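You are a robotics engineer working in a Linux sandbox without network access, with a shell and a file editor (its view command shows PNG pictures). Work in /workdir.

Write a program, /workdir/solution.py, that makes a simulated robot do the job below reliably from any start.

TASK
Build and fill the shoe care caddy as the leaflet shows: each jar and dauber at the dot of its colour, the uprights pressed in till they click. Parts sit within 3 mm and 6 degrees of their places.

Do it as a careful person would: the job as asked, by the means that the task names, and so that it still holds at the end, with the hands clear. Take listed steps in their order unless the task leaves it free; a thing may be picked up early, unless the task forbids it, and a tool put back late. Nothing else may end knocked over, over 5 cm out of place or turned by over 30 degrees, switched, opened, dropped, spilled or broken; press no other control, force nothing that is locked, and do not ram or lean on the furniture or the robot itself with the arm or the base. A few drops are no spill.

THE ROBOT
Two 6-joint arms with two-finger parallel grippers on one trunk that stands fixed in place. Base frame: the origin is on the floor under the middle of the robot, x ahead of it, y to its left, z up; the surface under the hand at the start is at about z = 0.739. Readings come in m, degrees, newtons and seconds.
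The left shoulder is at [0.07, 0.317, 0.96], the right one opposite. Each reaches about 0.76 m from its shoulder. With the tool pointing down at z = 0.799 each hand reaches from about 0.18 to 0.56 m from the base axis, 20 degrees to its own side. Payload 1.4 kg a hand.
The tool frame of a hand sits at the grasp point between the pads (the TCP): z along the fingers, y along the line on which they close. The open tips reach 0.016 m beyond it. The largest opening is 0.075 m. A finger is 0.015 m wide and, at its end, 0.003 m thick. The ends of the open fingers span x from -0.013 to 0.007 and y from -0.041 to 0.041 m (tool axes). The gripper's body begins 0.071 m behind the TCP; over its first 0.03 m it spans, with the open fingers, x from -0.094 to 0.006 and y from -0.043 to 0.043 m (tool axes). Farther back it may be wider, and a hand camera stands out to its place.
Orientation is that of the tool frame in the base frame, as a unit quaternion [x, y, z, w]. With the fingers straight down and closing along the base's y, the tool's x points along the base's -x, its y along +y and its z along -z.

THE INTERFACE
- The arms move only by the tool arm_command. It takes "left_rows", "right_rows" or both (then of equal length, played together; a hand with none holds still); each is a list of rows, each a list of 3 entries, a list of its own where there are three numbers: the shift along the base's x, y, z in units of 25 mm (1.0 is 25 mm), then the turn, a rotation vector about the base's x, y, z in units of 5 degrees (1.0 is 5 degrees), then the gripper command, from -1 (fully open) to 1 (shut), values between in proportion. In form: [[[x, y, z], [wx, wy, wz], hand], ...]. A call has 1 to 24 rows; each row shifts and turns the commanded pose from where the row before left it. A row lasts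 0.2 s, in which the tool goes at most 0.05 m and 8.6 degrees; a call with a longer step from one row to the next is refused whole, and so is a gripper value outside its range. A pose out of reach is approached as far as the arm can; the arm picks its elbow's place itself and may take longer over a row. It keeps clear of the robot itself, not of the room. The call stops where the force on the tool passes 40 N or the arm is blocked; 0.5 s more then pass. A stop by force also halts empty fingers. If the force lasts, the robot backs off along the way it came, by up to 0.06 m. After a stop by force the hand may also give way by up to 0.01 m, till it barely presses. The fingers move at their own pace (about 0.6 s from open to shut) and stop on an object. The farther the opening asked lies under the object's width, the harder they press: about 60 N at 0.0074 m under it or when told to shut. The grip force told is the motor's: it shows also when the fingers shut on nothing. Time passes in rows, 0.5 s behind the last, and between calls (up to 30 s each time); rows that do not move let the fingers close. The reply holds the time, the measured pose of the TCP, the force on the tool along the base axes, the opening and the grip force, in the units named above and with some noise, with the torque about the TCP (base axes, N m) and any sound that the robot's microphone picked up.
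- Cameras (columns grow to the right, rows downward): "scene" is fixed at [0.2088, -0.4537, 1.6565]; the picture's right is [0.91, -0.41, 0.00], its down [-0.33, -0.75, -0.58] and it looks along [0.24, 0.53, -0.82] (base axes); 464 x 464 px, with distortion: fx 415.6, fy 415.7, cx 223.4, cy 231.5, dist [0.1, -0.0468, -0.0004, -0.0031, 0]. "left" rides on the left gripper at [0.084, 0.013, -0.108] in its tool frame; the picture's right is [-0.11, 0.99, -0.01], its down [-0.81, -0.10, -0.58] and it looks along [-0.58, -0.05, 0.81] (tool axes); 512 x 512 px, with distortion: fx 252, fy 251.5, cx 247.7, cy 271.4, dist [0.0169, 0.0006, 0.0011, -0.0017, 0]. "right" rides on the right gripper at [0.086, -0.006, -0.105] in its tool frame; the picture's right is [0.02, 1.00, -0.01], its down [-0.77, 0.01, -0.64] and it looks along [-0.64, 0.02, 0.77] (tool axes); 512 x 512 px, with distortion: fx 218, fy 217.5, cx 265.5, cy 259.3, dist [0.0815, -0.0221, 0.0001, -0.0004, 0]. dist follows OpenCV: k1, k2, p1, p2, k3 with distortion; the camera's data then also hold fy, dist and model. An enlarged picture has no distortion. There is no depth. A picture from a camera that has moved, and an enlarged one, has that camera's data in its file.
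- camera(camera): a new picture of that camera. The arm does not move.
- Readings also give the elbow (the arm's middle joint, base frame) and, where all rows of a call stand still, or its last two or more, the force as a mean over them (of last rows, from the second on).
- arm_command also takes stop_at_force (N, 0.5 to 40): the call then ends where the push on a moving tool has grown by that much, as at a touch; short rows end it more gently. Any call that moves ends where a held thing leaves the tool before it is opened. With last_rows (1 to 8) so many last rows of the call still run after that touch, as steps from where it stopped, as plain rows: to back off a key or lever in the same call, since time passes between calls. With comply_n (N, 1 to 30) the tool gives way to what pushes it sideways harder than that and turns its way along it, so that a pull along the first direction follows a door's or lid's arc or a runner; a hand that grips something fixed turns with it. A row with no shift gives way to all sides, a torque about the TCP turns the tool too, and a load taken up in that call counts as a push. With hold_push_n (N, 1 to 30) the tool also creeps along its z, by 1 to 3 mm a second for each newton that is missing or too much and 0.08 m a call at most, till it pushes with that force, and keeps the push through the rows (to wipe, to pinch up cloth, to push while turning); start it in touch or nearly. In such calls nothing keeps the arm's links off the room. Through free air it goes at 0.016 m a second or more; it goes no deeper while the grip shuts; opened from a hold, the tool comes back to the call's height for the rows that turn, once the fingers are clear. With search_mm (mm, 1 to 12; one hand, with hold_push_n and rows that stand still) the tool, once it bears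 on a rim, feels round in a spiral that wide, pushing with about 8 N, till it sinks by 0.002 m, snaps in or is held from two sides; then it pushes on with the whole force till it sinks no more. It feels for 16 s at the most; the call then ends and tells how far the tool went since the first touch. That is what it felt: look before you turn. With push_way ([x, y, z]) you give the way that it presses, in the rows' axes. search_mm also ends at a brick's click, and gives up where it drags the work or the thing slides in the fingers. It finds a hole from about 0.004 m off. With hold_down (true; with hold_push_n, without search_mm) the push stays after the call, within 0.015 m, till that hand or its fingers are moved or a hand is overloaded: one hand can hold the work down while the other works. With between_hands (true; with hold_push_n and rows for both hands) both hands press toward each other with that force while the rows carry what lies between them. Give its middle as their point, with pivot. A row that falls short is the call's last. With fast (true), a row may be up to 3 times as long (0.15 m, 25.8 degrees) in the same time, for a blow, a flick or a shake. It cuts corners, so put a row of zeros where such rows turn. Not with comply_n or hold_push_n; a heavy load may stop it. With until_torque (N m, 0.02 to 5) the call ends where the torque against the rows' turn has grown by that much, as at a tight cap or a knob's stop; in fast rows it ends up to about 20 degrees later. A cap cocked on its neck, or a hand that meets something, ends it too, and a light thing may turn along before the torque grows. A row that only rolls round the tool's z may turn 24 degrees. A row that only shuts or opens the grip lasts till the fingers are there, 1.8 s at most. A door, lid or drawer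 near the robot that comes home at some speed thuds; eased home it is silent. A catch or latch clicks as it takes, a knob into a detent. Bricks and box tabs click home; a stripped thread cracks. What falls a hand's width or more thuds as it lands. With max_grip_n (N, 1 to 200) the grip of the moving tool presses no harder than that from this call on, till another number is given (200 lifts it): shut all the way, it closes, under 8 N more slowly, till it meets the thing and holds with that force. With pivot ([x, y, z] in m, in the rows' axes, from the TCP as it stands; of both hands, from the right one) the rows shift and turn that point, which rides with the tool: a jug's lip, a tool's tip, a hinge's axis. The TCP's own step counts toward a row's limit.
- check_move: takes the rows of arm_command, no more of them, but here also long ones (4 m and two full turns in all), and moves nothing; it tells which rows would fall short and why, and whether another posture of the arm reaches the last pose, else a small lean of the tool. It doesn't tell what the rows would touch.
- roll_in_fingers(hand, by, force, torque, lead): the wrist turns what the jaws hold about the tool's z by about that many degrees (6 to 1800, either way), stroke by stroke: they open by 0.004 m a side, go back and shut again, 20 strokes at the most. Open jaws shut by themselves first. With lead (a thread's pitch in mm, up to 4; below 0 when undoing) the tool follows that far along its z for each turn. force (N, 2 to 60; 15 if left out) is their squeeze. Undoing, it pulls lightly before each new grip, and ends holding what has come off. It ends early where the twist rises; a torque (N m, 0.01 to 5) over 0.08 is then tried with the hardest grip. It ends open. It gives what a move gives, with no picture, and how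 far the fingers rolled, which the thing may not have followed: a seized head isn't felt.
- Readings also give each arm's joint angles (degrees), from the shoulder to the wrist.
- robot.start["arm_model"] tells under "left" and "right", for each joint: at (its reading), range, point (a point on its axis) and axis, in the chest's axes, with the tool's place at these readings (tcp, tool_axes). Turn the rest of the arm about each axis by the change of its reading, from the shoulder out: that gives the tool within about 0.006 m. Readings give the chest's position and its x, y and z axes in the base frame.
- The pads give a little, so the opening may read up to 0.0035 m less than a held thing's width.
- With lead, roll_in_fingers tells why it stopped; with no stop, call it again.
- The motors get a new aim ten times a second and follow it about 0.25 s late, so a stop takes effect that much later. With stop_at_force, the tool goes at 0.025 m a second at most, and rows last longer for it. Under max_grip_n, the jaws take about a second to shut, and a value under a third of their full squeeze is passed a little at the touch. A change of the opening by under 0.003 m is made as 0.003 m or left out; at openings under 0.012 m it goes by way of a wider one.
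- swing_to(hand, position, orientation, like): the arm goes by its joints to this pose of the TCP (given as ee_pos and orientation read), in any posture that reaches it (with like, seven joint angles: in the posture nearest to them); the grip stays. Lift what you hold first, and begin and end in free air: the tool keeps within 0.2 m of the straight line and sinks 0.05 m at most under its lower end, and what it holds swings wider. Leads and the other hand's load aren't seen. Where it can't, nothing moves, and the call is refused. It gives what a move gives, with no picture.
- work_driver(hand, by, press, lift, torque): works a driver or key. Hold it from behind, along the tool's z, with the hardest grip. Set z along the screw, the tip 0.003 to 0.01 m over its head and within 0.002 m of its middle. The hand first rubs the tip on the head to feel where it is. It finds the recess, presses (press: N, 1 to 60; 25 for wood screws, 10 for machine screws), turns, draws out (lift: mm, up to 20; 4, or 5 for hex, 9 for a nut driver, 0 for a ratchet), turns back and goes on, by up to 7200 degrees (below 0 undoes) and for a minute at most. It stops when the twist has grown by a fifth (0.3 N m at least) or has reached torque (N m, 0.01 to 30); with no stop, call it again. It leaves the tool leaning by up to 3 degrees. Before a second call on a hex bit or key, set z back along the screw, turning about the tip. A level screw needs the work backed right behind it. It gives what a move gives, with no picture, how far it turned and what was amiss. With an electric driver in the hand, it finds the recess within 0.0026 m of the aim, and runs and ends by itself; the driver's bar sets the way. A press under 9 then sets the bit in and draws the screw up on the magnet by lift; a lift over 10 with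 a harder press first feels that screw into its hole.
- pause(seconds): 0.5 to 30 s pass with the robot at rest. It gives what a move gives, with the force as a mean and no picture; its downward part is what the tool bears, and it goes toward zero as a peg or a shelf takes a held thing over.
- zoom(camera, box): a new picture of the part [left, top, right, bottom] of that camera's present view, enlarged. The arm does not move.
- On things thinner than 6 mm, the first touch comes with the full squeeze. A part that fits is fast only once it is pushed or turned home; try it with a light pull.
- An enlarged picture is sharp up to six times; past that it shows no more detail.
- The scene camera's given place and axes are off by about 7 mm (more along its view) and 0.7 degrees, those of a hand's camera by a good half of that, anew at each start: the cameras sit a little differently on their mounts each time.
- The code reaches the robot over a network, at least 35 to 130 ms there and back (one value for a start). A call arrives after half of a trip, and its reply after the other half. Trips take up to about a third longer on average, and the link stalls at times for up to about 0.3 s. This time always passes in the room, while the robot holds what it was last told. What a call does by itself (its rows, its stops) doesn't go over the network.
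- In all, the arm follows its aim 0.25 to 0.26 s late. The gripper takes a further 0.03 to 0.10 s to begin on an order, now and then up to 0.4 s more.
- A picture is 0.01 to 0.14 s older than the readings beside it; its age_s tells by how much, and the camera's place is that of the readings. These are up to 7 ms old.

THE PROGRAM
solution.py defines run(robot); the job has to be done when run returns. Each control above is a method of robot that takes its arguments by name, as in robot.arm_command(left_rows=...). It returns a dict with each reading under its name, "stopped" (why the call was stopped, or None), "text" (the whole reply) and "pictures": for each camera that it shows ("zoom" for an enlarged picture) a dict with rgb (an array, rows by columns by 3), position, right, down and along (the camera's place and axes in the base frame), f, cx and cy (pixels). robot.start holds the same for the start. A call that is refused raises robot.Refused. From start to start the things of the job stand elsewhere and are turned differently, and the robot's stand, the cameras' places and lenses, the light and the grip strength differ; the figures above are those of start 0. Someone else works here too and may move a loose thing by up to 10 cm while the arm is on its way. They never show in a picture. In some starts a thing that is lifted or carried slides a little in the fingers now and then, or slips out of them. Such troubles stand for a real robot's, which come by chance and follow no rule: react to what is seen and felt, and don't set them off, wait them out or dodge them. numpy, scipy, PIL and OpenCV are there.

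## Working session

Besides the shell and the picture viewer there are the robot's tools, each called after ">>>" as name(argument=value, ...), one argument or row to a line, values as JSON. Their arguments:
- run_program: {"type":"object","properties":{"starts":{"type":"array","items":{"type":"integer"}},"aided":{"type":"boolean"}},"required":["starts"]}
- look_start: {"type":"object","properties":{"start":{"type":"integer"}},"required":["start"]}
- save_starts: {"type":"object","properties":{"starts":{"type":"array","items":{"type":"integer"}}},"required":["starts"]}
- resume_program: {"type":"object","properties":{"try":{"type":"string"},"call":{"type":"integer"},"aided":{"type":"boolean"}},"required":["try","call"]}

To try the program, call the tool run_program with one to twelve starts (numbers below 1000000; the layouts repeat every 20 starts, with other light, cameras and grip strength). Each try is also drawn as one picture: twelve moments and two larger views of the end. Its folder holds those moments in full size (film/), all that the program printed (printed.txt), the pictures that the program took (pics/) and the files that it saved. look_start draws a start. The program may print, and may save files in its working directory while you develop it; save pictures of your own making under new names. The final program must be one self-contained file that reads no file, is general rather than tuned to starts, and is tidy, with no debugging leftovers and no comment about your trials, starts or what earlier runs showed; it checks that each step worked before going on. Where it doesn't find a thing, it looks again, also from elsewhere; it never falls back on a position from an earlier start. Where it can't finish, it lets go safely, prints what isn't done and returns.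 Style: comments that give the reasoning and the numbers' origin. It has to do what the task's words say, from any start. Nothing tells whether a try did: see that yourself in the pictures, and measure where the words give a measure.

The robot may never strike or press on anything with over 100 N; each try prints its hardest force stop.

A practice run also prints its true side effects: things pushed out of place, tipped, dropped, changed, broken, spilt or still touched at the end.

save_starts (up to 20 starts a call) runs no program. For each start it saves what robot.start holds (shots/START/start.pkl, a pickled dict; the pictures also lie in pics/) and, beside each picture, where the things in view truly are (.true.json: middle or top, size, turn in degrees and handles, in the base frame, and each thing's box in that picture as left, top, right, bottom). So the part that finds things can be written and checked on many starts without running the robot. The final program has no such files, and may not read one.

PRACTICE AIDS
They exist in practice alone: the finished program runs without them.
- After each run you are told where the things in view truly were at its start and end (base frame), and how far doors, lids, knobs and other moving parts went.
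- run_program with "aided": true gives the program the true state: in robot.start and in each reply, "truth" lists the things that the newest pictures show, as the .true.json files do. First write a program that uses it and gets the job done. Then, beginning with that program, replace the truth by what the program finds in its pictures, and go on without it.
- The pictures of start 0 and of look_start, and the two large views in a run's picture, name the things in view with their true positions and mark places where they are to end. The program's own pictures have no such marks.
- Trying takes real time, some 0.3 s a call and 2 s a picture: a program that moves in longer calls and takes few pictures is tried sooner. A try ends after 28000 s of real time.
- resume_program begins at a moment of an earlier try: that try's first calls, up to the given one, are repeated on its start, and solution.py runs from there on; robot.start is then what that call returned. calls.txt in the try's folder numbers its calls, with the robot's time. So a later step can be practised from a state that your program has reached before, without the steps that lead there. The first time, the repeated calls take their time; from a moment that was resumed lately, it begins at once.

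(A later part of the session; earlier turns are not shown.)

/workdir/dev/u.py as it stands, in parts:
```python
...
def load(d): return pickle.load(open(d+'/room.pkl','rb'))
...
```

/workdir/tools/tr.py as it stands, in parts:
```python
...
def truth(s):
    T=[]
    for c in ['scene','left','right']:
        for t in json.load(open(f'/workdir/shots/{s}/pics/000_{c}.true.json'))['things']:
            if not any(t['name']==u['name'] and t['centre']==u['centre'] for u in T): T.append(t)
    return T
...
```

>>> run_program(
  starts=[92,76,77,78,79,80,82,66,67,69],
  aided=true,
)

```text
start 92: the program ran to its end; ended at 937 s after 543 calls; force stops 0; side effects: none; picture: runs/042_start92/film.png
truly, at the start (base frame, m): caddy box middle [0.457, -0.274, 0.755], turned -134.0 degrees; long divider middle [0.26, -0.445, 0.756], turned -127.0 degrees; short divider middle [0.186, -0.4, 0.756], turned 143.0 degrees; short divider middle [0.22, -0.426, 0.756], turned 143.0 degrees; shine brush middle [0.197, -0.588, 0.76], turned -17.0 degrees; handle bar middle [0.256, -0.149, 0.745], turned 59.0 degrees; black cream jar middle [0.526, 0.207, 0.76], turned 47.0 degrees; black cream dauber middle [0.426, 0.167, 0.794], turned 1.0 degrees; brown cream jar middle [0.724, -0.167, 0.76], turned 73.0 degrees; brown cream dauber middle [0.397, 0.115, 0.794], turned 99.0 degrees; red cream jar middle [0.749, 0.071, 0.76], turned -175.0 degrees; red cream dauber middle [0.368, 0.063, 0.794], turned 132.0 degrees; peg middle [0.37, -0.471, 0.748], turned -119.0 degrees; peg middle [0.345, -0.515, 0.748], turned -119.0 degrees; upright middle [0.482, 0.123, 0.822], turned -121.0 degrees; upright middle [0.435, 0.039, 0.822], turned 61.0 degrees
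truly, at the end (base frame, m): caddy box middle [0.457, -0.274, 0.755], turned -134.0 degrees; long divider middle [0.451, -0.268, 0.76], turned 46.0 degrees; short divider middle [0.403, -0.271, 0.76], turned -134.0 degrees; short divider middle [0.454, -0.219, 0.76], turned -134.0 degrees; shine brush middle [0.477, -0.292, 0.769], turned 46.0 degrees; handle bar middle [0.256, -0.149, 0.745], turned 59.0 degrees; black cream jar middle [0.424, 0.264, 0.76], turned 61.0 degrees; black cream dauber middle [0.406, 0.189, 0.794], turned 2.0 degrees; brown cream jar middle [0.724, -0.167, 0.76], turned 73.0 degrees; brown cream dauber middle [0.387, 0.128, 0.794], turned 106.0 degrees; red cream jar middle [0.749, 0.071, 0.76], turned -175.0 degrees; red cream dauber middle [0.365, 0.073, 0.794], turned 140.0 degrees; peg middle [0.37, -0.471, 0.748], turned -119.0 degrees; peg middle [0.345, -0.515, 0.748], turned -119.0 degrees; upright middle [0.47, 0.147, 0.822], turned -112.0 degrees; upright middle [0.434, 0.058, 0.822], turned 68.0 degrees

start 76: the program ran to its end; ended at 313 s after 122 calls; force stops 0; side effects: none; picture: runs/042_start76/film.png
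truly, at the start (base frame, m): caddy box middle [0.447, -0.04, 0.753], turned 170.0 degrees; long divider middle [0.417, -0.296, 0.749], turned -102.0 degrees; short divider middle [0.31, -0.271, 0.754], turned 172.0 degrees; short divider middle [0.351, -0.277, 0.754], turned 172.0 degrees; shine brush middle [0.345, -0.48, 0.757], turned -20.0 degrees; handle bar middle [0.641, 0.014, 0.742], turned 80.0 degrees; black cream jar middle [0.464, 0.345, 0.757], turned -105.0 degrees; black cream dauber middle [0.497, 0.236, 0.79], turned -73.0 degrees; brown cream jar middle [0.682, 0.308, 0.757], turned 111.0 degrees; brown cream dauber middle [0.466, 0.188, 0.79], turned -24.0 degrees; red cream jar middle [0.772, 0.238, 0.757], turned -126.0 degrees; red cream dauber middle [0.434, 0.141, 0.79], turned -13.0 degrees; peg middle [0.691, -0.332, 0.746], turned -118.0 degrees; peg middle [0.667, -0.377, 0.746], turned -118.0 degrees; upright middle [0.548, 0.19, 0.817], turned 56.0 degrees; upright middle [0.496, 0.112, 0.817], turned 56.0 degrees
truly, at the end (base frame, m): caddy box middle [0.447, -0.04, 0.753], turned 170.0 degrees; long divider middle [0.417, -0.296, 0.749], turned -102.0 degrees; short divider middle [0.31, -0.271, 0.754], turned 172.0 degrees; short divider middle [0.351, -0.277, 0.754], turned 172.0 degrees; shine brush middle [0.345, -0.48, 0.757], turned -20.0 degrees; handle bar middle [0.641, 0.014, 0.742], turned 80.0 degrees; black cream jar middle [0.464, 0.345, 0.757], turned -105.0 degrees; black cream dauber middle [0.497, 0.236, 0.79], turned -73.0 degrees; brown cream jar middle [0.682, 0.308, 0.757], turned 111.0 degrees; brown cream dauber middle [0.466, 0.188, 0.79], turned -24.0 degrees; red cream jar middle [0.772, 0.238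, 0.757], turned -126.0 degrees; red cream dauber middle [0.434, 0.141, 0.79], turned -13.0 degrees; peg middle [0.691, -0.332, 0.746], turned -118.0 degrees; peg middle [0.667, -0.377, 0.746], turned -118.0 degrees; upright middle [0.548, 0.19, 0.817], turned 56.0 degrees; upright middle [0.496, 0.112, 0.817], turned 56.0 degrees

start 77: the program ran to its end; ended at 1911 s after 1326 calls; force stops 0; side effects: none; picture: runs/042_start77/film.png
truly, at the start (base frame, m): caddy box middle [0.318, 0.213, 0.753], turned -44.0 degrees; long divider middle [0.581, 0.07, 0.754], turned -61.0 degrees; short divider middle [0.512, 0.032, 0.754], turned -151.0 degrees; short divider middle [0.547, 0.051, 0.754], turned -151.0 degrees; shine brush middle [0.695, -0.032, 0.757], turned 35.0 degrees; handle bar middle [0.589, 0.32, 0.743], turned -34.0 degrees; black cream jar middle [0.361, 0.689, 0.757], turned -127.0 degrees; black cream dauber middle [0.232, 0.579, 0.788], turned -28.0 degrees; brown cream jar middle [0.112, 0.512, 0.757], turned 85.0 degrees; brown cream dauber middle [0.238, 0.471, 0.788], turned 41.0 degrees; red cream jar middle [0.158, 0.616, 0.757], turned -40.0 degrees; red cream dauber middle [0.235, 0.525, 0.788], turned -88.0 degrees; peg middle [0.614, 0.199, 0.747], turned -57.0 degrees; peg middle [0.641, 0.158, 0.747], turned -57.0 degrees; upright middle [0.296, 0.573, 0.813], turned 94.0 degrees; upright middle [0.301, 0.485, 0.813], turned 96.0 degrees
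truly, at the end (base frame, m): caddy box middle [0.352, 0.278, 0.753], turned -45.0 degrees; long divider middle [0.346, 0.273, 0.756], turned -45.0 degrees; short divider middle [0.349, 0.229, 0.756], turned -44.0 degrees; short divider middle [0.302, 0.275, 0.756], turned -45.0 degrees; shine brush middle [0.369, 0.295, 0.765], turned 136.0 degrees; handle bar middle [0.346, 0.273, 0.864], turned -45.0 degrees; black cream jar middle [0.276, 0.297, 0.765], turned -6.0 degrees; black cream dauber middle [0.351, 0.372, 0.791], turned 122.0 degrees; brown cream jar middle [0.323, 0.249, 0.765], turned -169.0 degrees; brown cream dauber middle [0.399, 0.326, 0.791], turned -63.0 degrees; red cream jar middle [0.37, 0.203, 0.765], turned -85.0 degrees; red cream dauber middle [0.445, 0.279, 0.791], turned 48.0 degrees; peg middle [0.258, 0.352, 0.876], turned -44.0 degrees; peg middle [0.426, 0.184, 0.876], turned -47.0 degrees; upright middle [0.262, 0.356, 0.816], turned 136.0 degrees; upright middle [0.431, 0.189, 0.816], turned 136.0 degrees

start 78: the program ran to its end; ended at 1575 s after 1130 calls; force stops 0; side effects: none; picture: runs/042_start78/film.png
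truly, at the start (base frame, m): caddy box middle [0.375, 0.054, 0.749], turned 106.0 degrees; long divider middle [0.56, -0.173, 0.75], turned -78.0 degrees; short divider middle [0.48, -0.189, 0.75], turned -168.0 degrees; short divider middle [0.52, -0.181, 0.75], turned 11.0 degrees; shine brush middle [0.523, -0.368, 0.753], turned -8.0 degrees; handle bar middle [0.545, 0.151, 0.739], turned 94.0 degrees; black cream jar middle [0.686, 0.425, 0.753], turned 14.0 degrees; black cream dauber middle [0.334, 0.309, 0.785], turned 179.0 degrees; brown cream jar middle [0.418, 0.494, 0.753], turned -17.0 degrees; brown cream dauber middle [0.348, 0.255, 0.785], turned 128.0 degrees; red cream jar middle [0.516, 0.484, 0.753], turned -33.0 degrees; red cream dauber middle [0.319, 0.363, 0.785], turned 6.0 degrees; peg middle [0.663, -0.115, 0.742], turned -92.0 degrees; peg middle [0.661, -0.165, 0.742], turned -92.0 degrees; upright middle [0.386, 0.37, 0.812], turned 105.0 degrees; upright middle [0.41, 0.282, 0.812], turned 105.0 degrees
truly, at the end (base frame, m): caddy box middle [0.338, 0.042, 0.749], turned 8.0 degrees; long divider middle [0.339, 0.034, 0.753], turned 8.0 degrees; short divider middle [0.377, 0.009, 0.753], turned 8.0 degrees; short divider middle [0.31, 0.0, 0.753], turned 7.0 degrees; shine brush middle [0.335, 0.067, 0.761], turned 8.0 degrees; handle bar middle [0.339, 0.035, 0.864], turned -172.0 degrees; black cream jar middle [0.275, -0.008, 0.761], turned -129.0 degrees; black cream dauber middle [0.261, 0.102, 0.788], turned -158.0 degrees; brown cream jar middle [0.343, 0.001, 0.761], turned -160.0 degrees; brown cream dauber middle [0.329, 0.111, 0.788], turned -74.0 degrees; red cream jar middle [0.411, 0.009, 0.761], turned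 19.0 degrees; red cream dauber middle [0.397, 0.119, 0.788], turned -46.0 degrees; peg middle [0.218, 0.011, 0.876], turned 7.0 degrees; peg middle [0.461, 0.044, 0.877], turned 7.0 degrees; upright middle [0.461, 0.05, 0.815], turned 7.0 degrees; upright middle [0.217, 0.018, 0.815], turned 7.0 degrees

start 79: the program ran to its end; ended at 1954 s after 1267 calls; force stops 0; side effects: none; picture: runs/042_start79/film.png
truly, at the start (base frame, m): caddy box middle [0.38, 0.238, 0.76], turned 9.0 degrees; long divider middle [0.396, -0.048, 0.761], turned -80.0 degrees; short divider middle [0.314, -0.062, 0.761], turned -170.0 degrees; short divider middle [0.355, -0.055, 0.761], turned -171.0 degrees; shine brush middle [0.363, -0.229, 0.764], turned 22.0 degrees; handle bar middle [0.599, 0.386, 0.749], turned -87.0 degrees; black cream jar middle [0.433, 0.633, 0.764], turned 27.0 degrees; black cream dauber middle [0.355, 0.48, 0.797], turned 70.0 degrees; brown cream jar middle [0.522, 0.597, 0.764], turned -11.0 degrees; brown cream dauber middle [0.339, 0.535, 0.797], turned 44.0 degrees; red cream jar middle [0.264, 0.601, 0.764], turned -80.0 degrees; red cream dauber middle [0.371, 0.425, 0.797], turned -60.0 degrees; peg middle [0.516, 0.077, 0.753], turned -86.0 degrees; peg middle [0.52, 0.029, 0.753], turned -86.0 degrees; upright middle [0.407, 0.544, 0.824], turned 106.0 degrees; upright middle [0.433, 0.453, 0.824], turned 106.0 degrees
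truly, at the end (base frame, m): caddy box middle [0.344, 0.229, 0.76], turned -101.0 degrees; long divider middle [0.336, 0.231, 0.764], turned -101.0 degrees; short divider middle [0.299, 0.202, 0.764], turned -101.0 degrees; short divider middle [0.312, 0.271, 0.764], turned -101.0 degrees; shine brush middle [0.37, 0.224, 0.773], turned 79.0 degrees; handle bar middle [0.336, 0.231, 0.877], turned -100.0 degrees; black cream jar middle [0.315, 0.307, 0.773], turned -148.0 degrees; black cream dauber middle [0.427, 0.285, 0.8], turned -64.0 degrees; brown cream jar middle [0.301, 0.237, 0.773], turned -66.0 degrees; brown cream dauber middle [0.414, 0.217, 0.8], turned 179.0 degrees; red cream jar middle [0.289, 0.167, 0.773], turned 134.0 degrees; red cream dauber middle [0.401, 0.147, 0.8], turned -90.0 degrees; peg middle [0.352, 0.356, 0.89], turned -100.0 degrees; peg middle [0.306, 0.108, 0.891], turned -100.0 degrees; upright middle [0.359, 0.355, 0.827], turned 79.0 degrees; upright middle [0.313, 0.107, 0.827], turned 79.0 degrees

start 80: the program ran to its end; ended at 1749 s after 1231 calls; force stops 0; side effects: none; picture: runs/042_start80/film.png
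truly, at the start (base frame, m): caddy box middle [0.378, 0.208, 0.758], turned -174.0 degrees; long divider middle [0.431, -0.074, 0.759], turned -118.0 degrees; short divider middle [0.348, -0.05, 0.759], turned 152.0 degrees; short divider middle [0.385, -0.069, 0.759], turned 152.0 degrees; shine brush middle [0.682, -0.233, 0.763], turned -178.0 degrees; handle bar middle [0.641, 0.178, 0.747], turned -98.0 degrees; black cream jar middle [0.569, 0.565, 0.763], turned 86.0 degrees; black cream dauber middle [0.406, 0.426, 0.796], turned -102.0 degrees; brown cream jar middle [0.615, 0.459, 0.763], turned -103.0 degrees; brown cream dauber middle [0.407, 0.484, 0.796], turned -92.0 degrees; red cream jar middle [0.282, 0.511, 0.763], turned -123.0 degrees; red cream dauber middle [0.405, 0.368, 0.796], turned 56.0 degrees; peg middle [0.55, 0.019, 0.752], turned -63.0 degrees; peg middle [0.572, -0.024, 0.752], turned -63.0 degrees; upright middle [0.476, 0.472, 0.824], turned -89.0 degrees; upright middle [0.474, 0.377, 0.824], turned -90.0 degrees
truly, at the end (base frame, m): caddy box middle [0.378, 0.208, 0.758], turned -174.0 degrees; long divider middle [0.377, 0.217, 0.762], turned -174.0 degrees; short divider middle [0.338, 0.244, 0.762], turned -174.0 degrees; short divider middle [0.409, 0.251, 0.762], turned -174.0 degrees; shine brush middle [0.381, 0.182, 0.771], turned 6.0 degrees; handle bar middle [0.377, 0.216, 0.878], turned 6.0 degrees; black cream jar middle [0.445, 0.259, 0.771], turned 32.0 degrees; black cream dauber middle [0.456, 0.145, 0.799], turned 128.0 degrees; brown cream jar middle [0.373, 0.251, 0.771], turned -68.0 degrees; brown cream dauber middle [0.385, 0.136, 0.799], turned 33.0 degrees; red cream jar middle [0.302, 0.243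, 0.771], turned 152.0 degrees; red cream dauber middle [0.314, 0.129, 0.799], turned -165.0 degrees; peg middle [0.249, 0.211, 0.891], turned -173.0 degrees; peg middle [0.503, 0.237, 0.891], turned -171.0 degrees; upright middle [0.504, 0.23, 0.827], turned -174.0 degrees; upright middle [0.25, 0.203, 0.827], turned -174.0 degrees

start 82: the program ran to its end; ended at 1787 s after 1256 calls; force stops 0; side effects: none; picture: runs/042_start82/film.png
truly, at the start (base frame, m): caddy box middle [0.398, -0.025, 0.749], turned -39.0 degrees; long divider middle [0.384, -0.28, 0.75], turned -133.0 degrees; short divider middle [0.325, -0.223, 0.75], turned 137.0 degrees; short divider middle [0.355, -0.252, 0.75], turned 137.0 degrees; shine brush middle [0.702, -0.375, 0.754], turned -109.0 degrees; handle bar middle [0.601, -0.061, 0.739], turned -94.0 degrees; black cream jar middle [0.383, 0.399, 0.754], turned -88.0 degrees; black cream dauber middle [0.536, 0.311, 0.786], turned 132.0 degrees; brown cream jar middle [0.769, 0.323, 0.754], turned -99.0 degrees; brown cream dauber middle [0.52, 0.257, 0.786], turned 61.0 degrees; red cream jar middle [0.527, 0.41, 0.754], turned 26.0 degrees; red cream dauber middle [0.504, 0.203, 0.786], turned -38.0 degrees; peg middle [0.524, -0.255, 0.743], turned -107.0 degrees; peg middle [0.508, -0.307, 0.743], turned -107.0 degrees; upright middle [0.597, 0.283, 0.812], turned 74.0 degrees; upright middle [0.571, 0.194, 0.812], turned 74.0 degrees
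truly, at the end (base frame, m): caddy box middle [0.36, -0.003, 0.749], turned 41.0 degrees; long divider middle [0.365, -0.009, 0.753], turned -140.0 degrees; short divider middle [0.358, -0.054, 0.753], turned 40.0 degrees; short divider middle [0.412, -0.009, 0.753], turned 40.0 degrees; shine brush middle [0.341, 0.014, 0.762], turned -140.0 degrees; handle bar middle [0.365, -0.009, 0.865], turned -139.0 degrees; black cream jar middle [0.334, -0.08, 0.762], turned -62.0 degrees; black cream dauber middle [0.262, 0.004, 0.789], turned 53.0 degrees; brown cream jar middle [0.388, -0.035, 0.762], turned -88.0 degrees; brown cream dauber middle [0.315, 0.05, 0.789], turned -64.0 degrees; red cream jar middle [0.44, 0.01, 0.762], turned -145.0 degrees; red cream dauber middle [0.367, 0.095, 0.789], turned 137.0 degrees; peg middle [0.275, -0.095, 0.878], turned 40.0 degrees; peg middle [0.463, 0.066, 0.878], turned 38.0 degrees; upright middle [0.271, -0.09, 0.816], turned 41.0 degrees; upright middle [0.459, 0.072, 0.816], turned 41.0 degrees

start 66: the program ran to its end; ended at 2229 s after 1354 calls; force stops 0; side effects: none; picture: runs/042_start66/film.png
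truly, at the start (base frame, m): caddy box middle [0.396, -0.03, 0.754], turned 5.0 degrees; long divider middle [0.449, -0.309, 0.755], turned -89.0 degrees; short divider middle [0.364, -0.311, 0.755], turned -179.0 degrees; short divider middle [0.407, -0.31, 0.755], turned -179.0 degrees; shine brush middle [0.291, -0.418, 0.759], turned -175.0 degrees; handle bar middle [0.655, 0.125, 0.743], turned -107.0 degrees; black cream jar middle [0.551, 0.402, 0.759], turned -56.0 degrees; black cream dauber middle [0.44, 0.218, 0.792], turned -101.0 degrees; brown cream jar middle [0.42, 0.404, 0.759], turned 45.0 degrees; brown cream dauber middle [0.477, 0.33, 0.792], turned 144.0 degrees; red cream jar middle [0.664, 0.343, 0.759], turned -175.0 degrees; red cream dauber middle [0.458, 0.274, 0.792], turned 125.0 degrees; peg middle [0.528, -0.249, 0.747], turned -87.0 degrees; peg middle [0.53, -0.295, 0.747], turned -87.0 degrees; upright middle [0.539, 0.298, 0.82], turned 72.0 degrees; upright middle [0.509, 0.206, 0.82], turned 72.0 degrees
truly, at the end (base frame, m): caddy box middle [0.396, -0.03, 0.754], turned 5.0 degrees; long divider middle [0.397, -0.039, 0.758], turned 5.0 degrees; short divider middle [0.363, -0.073, 0.758], turned 5.0 degrees; short divider middle [0.436, -0.067, 0.758], turned 4.0 degrees; shine brush middle [0.393, -0.004, 0.767], turned -175.0 degrees; handle bar middle [0.397, -0.038, 0.875], turned -175.0 degrees; black cream jar middle [0.328, -0.08, 0.767], turned -94.0 degrees; black cream dauber middle [0.318, 0.037, 0.796], turned 68.0 degrees; brown cream jar middle [0.399, -0.074, 0.767], turned -71.0 degrees; brown cream dauber middle [0.39, 0.043, 0.796], turned 88.0 degrees; red cream jar middle [0.472, -0.068, 0.767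], turned 159.0 degrees; red cream dauber middle [0.462, 0.049, 0.796], turned 10.0 degrees; peg middle [0.268, -0.056, 0.889], turned 6.0 degrees; peg middle [0.527, -0.036, 0.889], turned 3.0 degrees; upright middle [0.526, -0.028, 0.824], turned 5.0 degrees; upright middle [0.267, -0.049, 0.824], turned 5.0 degrees

start 67: the program ran to its end; ended at 1918 s after 1341 calls; force stops 0; side effects: none; picture: runs/042_start67/film.png
truly, at the start (base frame, m): caddy box middle [0.403, -0.056, 0.757], turned -7.0 degrees; long divider middle [0.407, -0.361, 0.759], turned -107.0 degrees; short divider middle [0.329, -0.337, 0.759], turned 163.0 degrees; short divider middle [0.368, -0.349, 0.759], turned 163.0 degrees; shine brush middle [0.529, -0.457, 0.762], turned 156.0 degrees; handle bar middle [0.611, -0.111, 0.747], turned -111.0 degrees; black cream jar middle [0.437, 0.28, 0.762], turned 165.0 degrees; black cream dauber middle [0.463, 0.159, 0.794], turned -153.0 degrees; brown cream jar middle [0.665, 0.134, 0.762], turned 85.0 degrees; brown cream dauber middle [0.456, 0.103, 0.794], turned -146.0 degrees; red cream jar middle [0.622, 0.262, 0.762], turned 153.0 degrees; red cream dauber middle [0.47, 0.214, 0.794], turned 78.0 degrees; peg middle [0.651, -0.323, 0.751], turned -119.0 degrees; peg middle [0.625, -0.371, 0.751], turned -117.0 degrees; upright middle [0.535, 0.196, 0.82], turned 83.0 degrees; upright middle [0.523, 0.105, 0.82], turned 86.0 degrees
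truly, at the end (base frame, m): caddy box middle [0.404, -0.056, 0.757], turned -7.0 degrees; long divider middle [0.403, -0.065, 0.762], turned 173.0 degrees; short divider middle [0.365, -0.09, 0.762], turned -7.0 degrees; short divider middle [0.433, -0.098, 0.762], turned -7.0 degrees; shine brush middle [0.406, -0.032, 0.77], turned 173.0 degrees; handle bar middle [0.402, -0.064, 0.873], turned 173.0 degrees; black cream jar middle [0.33, -0.09, 0.77], turned -51.0 degrees; black cream dauber middle [0.344, 0.02, 0.797], turned -129.0 degrees; brown cream jar middle [0.398, -0.099, 0.77], turned 34.0 degrees; brown cream dauber middle [0.411, 0.012, 0.797], turned 27.0 degrees; red cream jar middle [0.468, -0.105, 0.77], turned 132.0 degrees; red cream dauber middle [0.479, 0.004, 0.797], turned 72.0 degrees; peg middle [0.28, -0.056, 0.885], turned -6.0 degrees; peg middle [0.523, -0.086, 0.885], turned -8.0 degrees; upright middle [0.28, -0.05, 0.824], turned -6.0 degrees; upright middle [0.525, -0.079, 0.824], turned 173.0 degrees

start 69: the program ran to its end; ended at 291 s after 118 calls; force stops 0; side effects: none; picture: runs/042_start69/film.png
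truly, at the start (base frame, m): caddy box middle [0.448, -0.066, 0.753], turned 64.0 degrees; long divider middle [0.391, -0.319, 0.749], turned -80.0 degrees; short divider middle [0.291, -0.336, 0.754], turned -170.0 degrees; short divider middle [0.331, -0.329, 0.754], turned -170.0 degrees; shine brush middle [0.409, -0.479, 0.757], turned 0.0 degrees; handle bar middle [0.638, -0.042, 0.742], turned -112.0 degrees; black cream jar middle [0.732, 0.191, 0.757], turned -19.0 degrees; black cream dauber middle [0.467, 0.155, 0.789], turned 165.0 degrees; brown cream jar middle [0.546, 0.349, 0.757], turned 71.0 degrees; brown cream dauber middle [0.497, 0.203, 0.789], turned -105.0 degrees; red cream jar middle [0.368, 0.306, 0.757], turned 70.0 degrees; red cream dauber middle [0.527, 0.25, 0.789], turned 151.0 degrees; peg middle [0.539, -0.35, 0.747], turned -137.0 degrees; peg middle [0.502, -0.386, 0.747], turned -137.0 degrees; upright middle [0.577, 0.206, 0.816], turned 58.0 degrees; upright middle [0.528, 0.129, 0.816], turned 58.0 degrees
truly, at the end (base frame, m): caddy box middle [0.448, -0.066, 0.753], turned 64.0 degrees; long divider middle [0.391, -0.319, 0.749], turned -80.0 degrees; short divider middle [0.291, -0.336, 0.754], turned -170.0 degrees; short divider middle [0.331, -0.329, 0.754], turned -170.0 degrees; shine brush middle [0.409, -0.479, 0.757], turned 0.0 degrees; handle bar middle [0.638, -0.042, 0.742], turned -112.0 degrees; black cream jar middle [0.732, 0.191, 0.757], turned -19.0 degrees; black cream dauber middle [0.467, 0.155, 0.789], turned 165.0 degrees; brown cream jar middle [0.546, 0.349, 0.757], turned 71.0 degrees; brown cream dauber middle [0.497, 0.203, 0.789], turned -105.0 degrees; red cream jar middle [0.368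, 0.306, 0.757], turned 70.0 degrees; red cream dauber middle [0.527, 0.25, 0.789], turned 151.0 degrees; peg middle [0.539, -0.35, 0.747], turned -137.0 degrees; peg middle [0.502, -0.386, 0.747], turned -137.0 degrees; upright middle [0.577, 0.206, 0.816], turned 58.0 degrees; upright middle [0.528, 0.129, 0.816], turned 58.0 degrees
```

```bash
cd /workdir; sed -i "s/if l.startswith(' ') or w\[0\] in('GRASP',)/if l.startswith(' ') or w[0] in('GRASP','BOX') or w[0]=='SLOT' and float(w[2].strip(']'))>float(w[1][1:])+.02/" tools/L; N=1000 tools/L 042
```

```text
042_start66 ...............|484ja Linf (LAST LOOK 0.14 [ 4.6 7.7 0.4 0.-0.0.]) {black jar is not where it was.} (blja25) .|526ja L7.4 .|1005ba Linf (ba26) {bar is not where it was left.} (ba33) .|1064ba Linf (ba24) {bar is not where it was left.} (ba25) .|1131ba Linf .|1145ba R4.2 {!! 1178 heard: pop} {!! 1181 heard: pop} {!! 1193 heard: pop} |1261pe R2.1 (SEATED 0.68 [ 0.1 -1.4 0.6 -1.6 0.2 0.7]) {The caddy is built and filled.}
lo0.5 br0.9 ba0.7 sh0.3 up1.0 pe1.6 sh0.4 up1.0 pe2.0 ja0.8 da0.9 ja1.0 da0.4 ja0.6 da0.2
042_start67 ...............|412br R2.3 (SEATED 0.81 [-3.1.0.5 0.7 0.1 0.4]) {brush does not sit in its place.} |1017ba R3.7 {!! 1059 heard: pop, pop} {!! 1077 heard: pop} {!! 1080 heard: pop} |1127pe R2.8 {!! 1165 heard: pop} (SEATED 0.97 [ 0.5 -1.8 -0.2 -0.2 -2.-0.]) |1207pe R2.5 {!! 1268 heard: pop} {The caddy is built and filled.}
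lo1.5 br1.6 ba1.6 sh1.4 up1.2 pe0.9 sh1.3 up0.8 pe1.8 ja1.0 da1.1 ja1.7 da1.6 ja1.3 da1.8
042_start69 {left hand's camera does not find the box.} {left hand's camera does not find the box.} {left hand's camera does not find the box.} {Not done: all parts, the uprights' click.}
042_start69
042_start76 {left hand's camera does not find the box.} {left hand's camera does not find the box.} {left hand's camera does not find the box.} {Not done: all parts, the uprights' click.}
042_start76
042_start77 ...............(LAST LOOK 0.26 [-14.6 15.5 1.7 -0.-0.2 1.7]) {box is not where it was.} (bo28) .|505br R8.5via {HANDOVER 6.6 [inf 1.5]} .|1207pe L3.8 {Trouble: something holds the left hand back.} |1245pe L4.4 {The caddy is built and filled.}
lo1.0 br0.4 ba0.8 sh1.1 up1.2 pe1.3 sh0.9 up1.3 pe1.3 ja0.9 da1.4 ja0.7 da0.9 ja0.7 da1.4
042_start78 ................|994pe R3.1 {!! 1027 heard: pop} |1049pe R2.8 (SEATED 0.74 [ 0.6 -1.7 0.7 -1.6 0.1 0.2]) {The caddy is built and filled.}
lo0.3 br0.8 ba1.1 sh0.9 up1.3 pe2.1 sh0.4 up1.2 pe1.6 ja1.5 da1.5 ja1.2 da1.1 ja1.6 da1.5
042_start79 ...............(LAST LOOK 0.17 [-12.5 20.4 -0.8 0.2 0.-0.3]) {box is not where it was.} (bo24) ...|449br R4.3 (SEATED 0.79 [ 0.4 -0.5 2.-0.-0.8 0.]) |498ja L4.9 |623da L1.0 {black dauber is not where it was.} ...(up70) .|1033ba L4.0 .|1046ba L1.6 {!! 1111 heard: pop} |1185pe L1.9 {The caddy is built and filled.}
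lo0.5 br0.6 ba0.7 sh0.6 up1.4 pe2.3 sh0.2 up1.8 pe1.5 ja0.7 da0.8 ja0.9 da1.7 ja1.2 da1.3
042_start80 ...............|383br R4.7 {right arm was stopped: out of reach.} {right arm was stopped: out of reach.} |426br R6.2via .|976ba Linf .|994ba L4.4 .|1070pe L3.2 {!! 1123 heard: pop} |1139pe L2.6 (SEATED 0.96 [ 1.0.9 1.7 0.7 -2.7 0.]) {The caddy is built and filled.}
lo0.6 br0.3 ba0.9 sh0.4 up0.6 pe1.2 sh0.7 up0.4 pe1.3 ja0.6 da1.3 ja0.6 da0.8 ja0.9 da0.6
042_start82 ................|371br Linf .|399br R2.4 (LAST LOOK 0.18 [ 11.-17.7 -0.-0.-0.-0.8]) {brush is not where it was.} (br28) .|440br R4.1 |534ja L8.0 .|1024ba R4.5 .|1163pe R2.4 (SEATED 0.69 [-2.3 -1.2 0.6 -0.9 0.1 -0.2]) {The caddy is built and filled.}
lo0.5 br3.2 ba0.6 sh1.1 up1.0 pe1.6 sh0.8 up0.4 pe1.5 ja1.5 da0.2 ja0.4 da0.8 ja0.6 da0.5
042_start92 ...............|342di R7.7via .|463ja Linf .|486ja R4.2 {right arm was stopped: out of reach.} {left arm was stopped: out of reach.} {left arm was stopped: out of reach.} {left arm was stopped: out of reach.} {left arm was stopped: out of reach.} {left arm was stopped: out of reach.} {left arm was stopped: out of reach.} {left arm was stopped: out of reach.} {Not done: black jar, brown jar, red jar, black dauber, brown dau}
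lo1.0 br1.2 sh1.6 sh1.6
```

```bash
cd /workdir; sed -n '1,28p;72,221p' src/55_calibrate.py; tools/P 042_start69 .5 4 4 5 7 8 10 11 13 14; python - <<'E'
import pickle
for r in ('69','76'):
    T=pickle.load(open(f'runs/042_start{r}/truth.pkl','rb')); print([t for k,L in T[:3] for t in L if t['name']=='long divider'][0])
E
```

```text
# ------------------------------------------------------------------------------------------------
# Calibration. The readings are off by degrees, so each hand first looks at the box from many
# postures. That gives the arms' errors, the kit's scale, the table's height and the box's place.
# ------------------------------------------------------------------------------------------------
def tint(rgb):
    """Red and blue against green, as logarithms: shade changes them little."""
    logs = np.log(np.asarray(rgb, np.float32) + 4)
    return logs[..., ::2] - logs[..., 1:2]


def lookouts(room, arm, count=3000):
    """Random postures that keep the hand above everything, with the camera's pose in each."""
    joints = arm.mirrored(RANDOM.uniform((-80, -25, -55, 45, -40, -110),
                                              (75, 45, 25, 84, 40, 110), (count, 6)))
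    balls = arm.balls(joints, arm.width)
    joints = joints[(balls[..., Z] - balls[..., 3]).min(1) > room.table + TALLEST + 0.02]
    joints = joints[room.clearance(arm, joints, arm.width) > 20 * MM]
    return joints, arm.frames(joints)[-1] @ arm.mount


def in_clear_view(arm, cameras, points):
    """Which points each camera pose has in the part of its view that the gripper leaves free."""
    local = apply(inverse(cameras), points)
    across, down = np.moveaxis(local[..., :2] / np.maximum(local[..., 2:], MM), -1, 0)
    edge = 0.43 * arm.picture_size / arm.focal
    return (np.abs(across) < edge) & (down > -edge) & (down < np.minimum(np.abs(across) - 0.2, 0.1))


def box_guesses(room, view):
    """Poses for the box from the patches of wood colour that are about its size, best first."""
    red, blue = np.moveaxis(tint(view.rgb), -1, 0)
    guesses = []
    # The cameras' colour casts differ, so several limits for "yellow enough" are tried.
    for limit in (0.5, 0.7, 0.9):
        wood = ndimage.binary_opening(ndimage.binary_fill_holes((red - blue > limit) & (red > 0)),
                                      iterations=4)
        for outline in cv2.findContours(wood.astype(np.uint8), cv2.RETR_EXTERNAL,
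                                        cv2.CHAIN_APPROX_SIMPLE)[0]:
            points = view.on_level(outline[:, 0], room.table + BOX_HEIGHT / 2 * MM)[:, :2] / MM
            middle, sides, angle = cv2.minAreaRect(points.astype(np.float32))
            misfit = np.abs(np.log((np.sort(sides) + 1) / (BOX_WIDTH + 15, BOX_LENGTH + 15))).sum()
            if misfit < 0.8 and cv2.contourArea(points.astype(np.float32)) > 0.55 * np.prod(sides):
                turn = spin(Z, (angle + 90 * (sides[0] < sides[1])) * DEG)
                guesses.append((misfit, shift((*np.multiply(middle, MM), room.table)) @ turn))
    return [pose for _, pose in sorted(guesses, key=lambda guess: guess[0])]


def spot_box(room, view):
    """The box's pose as this view has it, or None."""
    for guess in box_guesses(room, view)[:3]:
        for attempt in range(8):
            stray = strays(1, spread((12, 12, 0), (0, 0, 5)) * (attempt > 1))[0]
            start = guess @ spin(Z, np.pi * attempt) @ stray
            quality, camera, _ = fit_box(room, view, start, spread(40, 6), 12 * MM)
            if quality > 0.55:
                # The outline fits either way round; the holes and the dots decide.
                about = view.pose @ inverse(camera) @ spin(Z, np.pi)
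                rival = fit_box(room, view, about, spread(40, 6), 6 * MM)
                if max(quality, rival[0]) > 0.7:
                    return view.pose @ inverse(camera if quality > rival[0] else rival[1])
    return None


def find_box(room, arm, hint):
    """Looks towards the hint, then at ever wider places round it, till the hand sees the box."""
    joints, cameras = lookouts(room, arm)
    target = hint
    for attempt in range(14):
        around = circle(target, 0.2)
        downward = unit(cameras[:, :3, 3] - target)[:, Z]
        room.travel_to_best(arm, joints, in_clear_view(arm, cameras, around).mean(1) + downward
                            + RANDOM.uniform(0, 0.1, len(joints)))
        view = arm.zoom(arm.centre, arm.picture_size)
        pose = spot_box(room, view)
        if pose is not None:
            return pose
        guesses = box_guesses(room, view)
        target = (guesses[0][:3, 3] if guesses and attempt % 2 == 0 else
                  hint + RANDOM.uniform(-1, 1, 3) * (0.15, 0.35, 0))
    raise Trouble(f"the {arm.name} hand's camera does not find the box")


def solve_calibration(room, records):
    """Fits the arms' errors and the box to the records. Returns each record's miss in sigmas."""
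    count = len(CALIBRATION_SPREAD)

    def misses(values):
        room.box.pose = shift(values[:3]) @ spin(Z, values[3])
        room.scale = values[4]
        for arm, errors in zip(room.arms, values[5:].reshape(2, count)):
            arm.calibration = USUAL_CALIBRATION + errors * CALIBRATION_SPREAD
        rows = []
        for view, in_box, weights in records:
            # A picture cannot tell a large box from a near one, so the camera's distance scales.
            seen = room.box.pose @ shift((room.scale - 1) * in_box[:3, 3]) @ in_box
            expected = view.arm.true_camera(view.postures[0][1], view.stated_pose)
            rows.append(weights @ twist(inverse(seen) @ expected))
        return np.concatenate([*rows, values[5:], [(room.scale - 1) / 0.05, (values[Z] - 0.739) / 0.01]])

    start = np.r_[room.box.pose[:3, 3], heading(room.box.pose), room.scale,
                  np.ravel([(arm.calibration - USUAL_CALIBRATION) / CALIBRATION_SPREAD for arm in room.arms])]
    left_over = misses(least_squares(misses, start, x_scale="jac", max_nfev=8).x)
    return length(left_over[:6 * len(records)].reshape(-1, 6))


def calibrate(room, views_per_arm=10):
    """Calibrates both arms on the box. Returns the wide views that were taken on the way."""
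    records, views = [], []
    room.box = Thing("box", box_shape(1.0))
    for arm in room.arms:
        arm.calibration = USUAL_CALIBRATION
    for arm in room.arms:
        hint = np.array([0.42, 0, room.table]) if room.box.pose is None else room.box.pose[:3, 3]
        seen = find_box(room, arm, hint)
        if room.box.pose is None:
            room.box.pose = shift((*seen[:2, 3], room.table)) @ spin(Z, heading(seen))
        visited, wanted = [], len(records) + views_per_arm
        while len(records) < wanted:
            if len(visited) > 2 * views_per_arm:
                raise Trouble("the box is not where it was first seen")
            visited.append(arm.joints)
            view = arm.look_at(apply(seen, room.box.shape.corners), 0.02)
            quality, in_box, doubt = fit_box(room, view, seen, spread(30, 5), 10 * MM)
            if quality < 0.65 and (seen := spot_box(room, view)) is not None:
                quality, in_box, doubt = fit_box(room, view, seen, spread(30, 5), 2 * MM)
            if quality > 0.65:
                # Play in the gears, which no calibration takes up, adds to the picture's doubt.
                doubt = doubt + np.diag(spread(0.5, 0.12) ** 2)
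                records.append((view, in_box, np.linalg.cholesky(np.linalg.inv(doubt)).T))
                if solve_calibration(room, records).max() > 10:
                    raise Trouble("the views of the box do not agree")
            views += arm.look_round()

            # Next comes the posture least like those so far, of those that show most of the box.
            joints, cameras = lookouts(room, arm)
            shown = in_clear_view(arm, cameras, room.box.corners).mean(1)
            unlike = length((joints[:, None] - visited) * (1, 1, 1, 1.5, 1.5, 0.6)).min(1)
            near = length(cameras[:, :3, 3] - room.box.middle) < 0.6
            if len(records) < wanted:
                room.travel_to_best(arm, joints, unlike * np.minimum(shown, 0.9) ** 4 * (0.2 + near))
            # The model has the nominal size, so it shows as the true box does from nearer or farther.
            eye = (arm.tool @ arm.mount)[:3, 3]
            seen = shift((eye - room.box.pose[:3, 3]) * (1 - 1 / room.scale)) @ room.box.pose
        room.park(arm)
    room.table = room.box.pose[Z, 3]
    room.box.shape = box_shape(room.scale)
    for view in views:
        view.relocate()
    return views


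def survey(room, views, count):
    """Adds wide views of the table round the box, each of what has been seen least so far."""
    spots = grid(np.arange(0.05, 0.86, 0.04), np.arange(-0.8, 0.81, 0.04), [room.table + 0.02])
    reach = np.minimum(*[length((spots - arm.shoulder)[:, :2]) for arm in room.arms])
    spots = spots[(length(spots - room.box.middle) < 0.7) & (reach < 0.8)
                  & (beyond(room.table_edges, spots) < 0.12) & (room.stand.distance(spots) > 0.04)]

    def detail(arm, cameras):
        rays = cameras[:, None, :3, 3] - spots
        return in_clear_view(arm, cameras, spots) * unit(rays)[..., Z] * (0.4 / length(rays)) ** 2

    def unhidden(cameras):
        return np.array([in_sight(eye, spots, np.zeros((0, 4)), room.things()) for eye in cameras[:, :3, 3]])

    seen, counted = np.zeros(len(spots)), 0
    for arm in room.free_arms():
        room.park(arm.other)
        for _ in range(count):
            for view in views[counted::2]:
                seen += (detail(view.arm, view.pose[None]) * unhidden(view.pose[None]))[0]
            counted = len(views)
            joints, cameras = lookouts(room, arm)
            best = np.argsort(np.sqrt(detail(arm, cameras)) @ np.exp(-seen))[-60:]
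            gains = np.sqrt(detail(arm, cameras[best]) * unhidden(cameras[best])) @ np.exp(-seen)
            room.travel_to_best(arm, joints[best], gains)
            views += arm.look_round()
    return views
{'name': 'long divider', 'centre': [0.391, -0.319, 0.749], 'size': [0.209, 0.005, 0.029], 'yaw': -80.0, 'tilt': 0, 'foot_top_z': [0.734, 0.763]}
{'name': 'long divider', 'centre': [0.417, -0.296, 0.749], 'size': [0.213, 0.005, 0.029], 'yaw': -102.0, 'tilt': 0, 'foot_top_z': [0.734, 0.763]}
```

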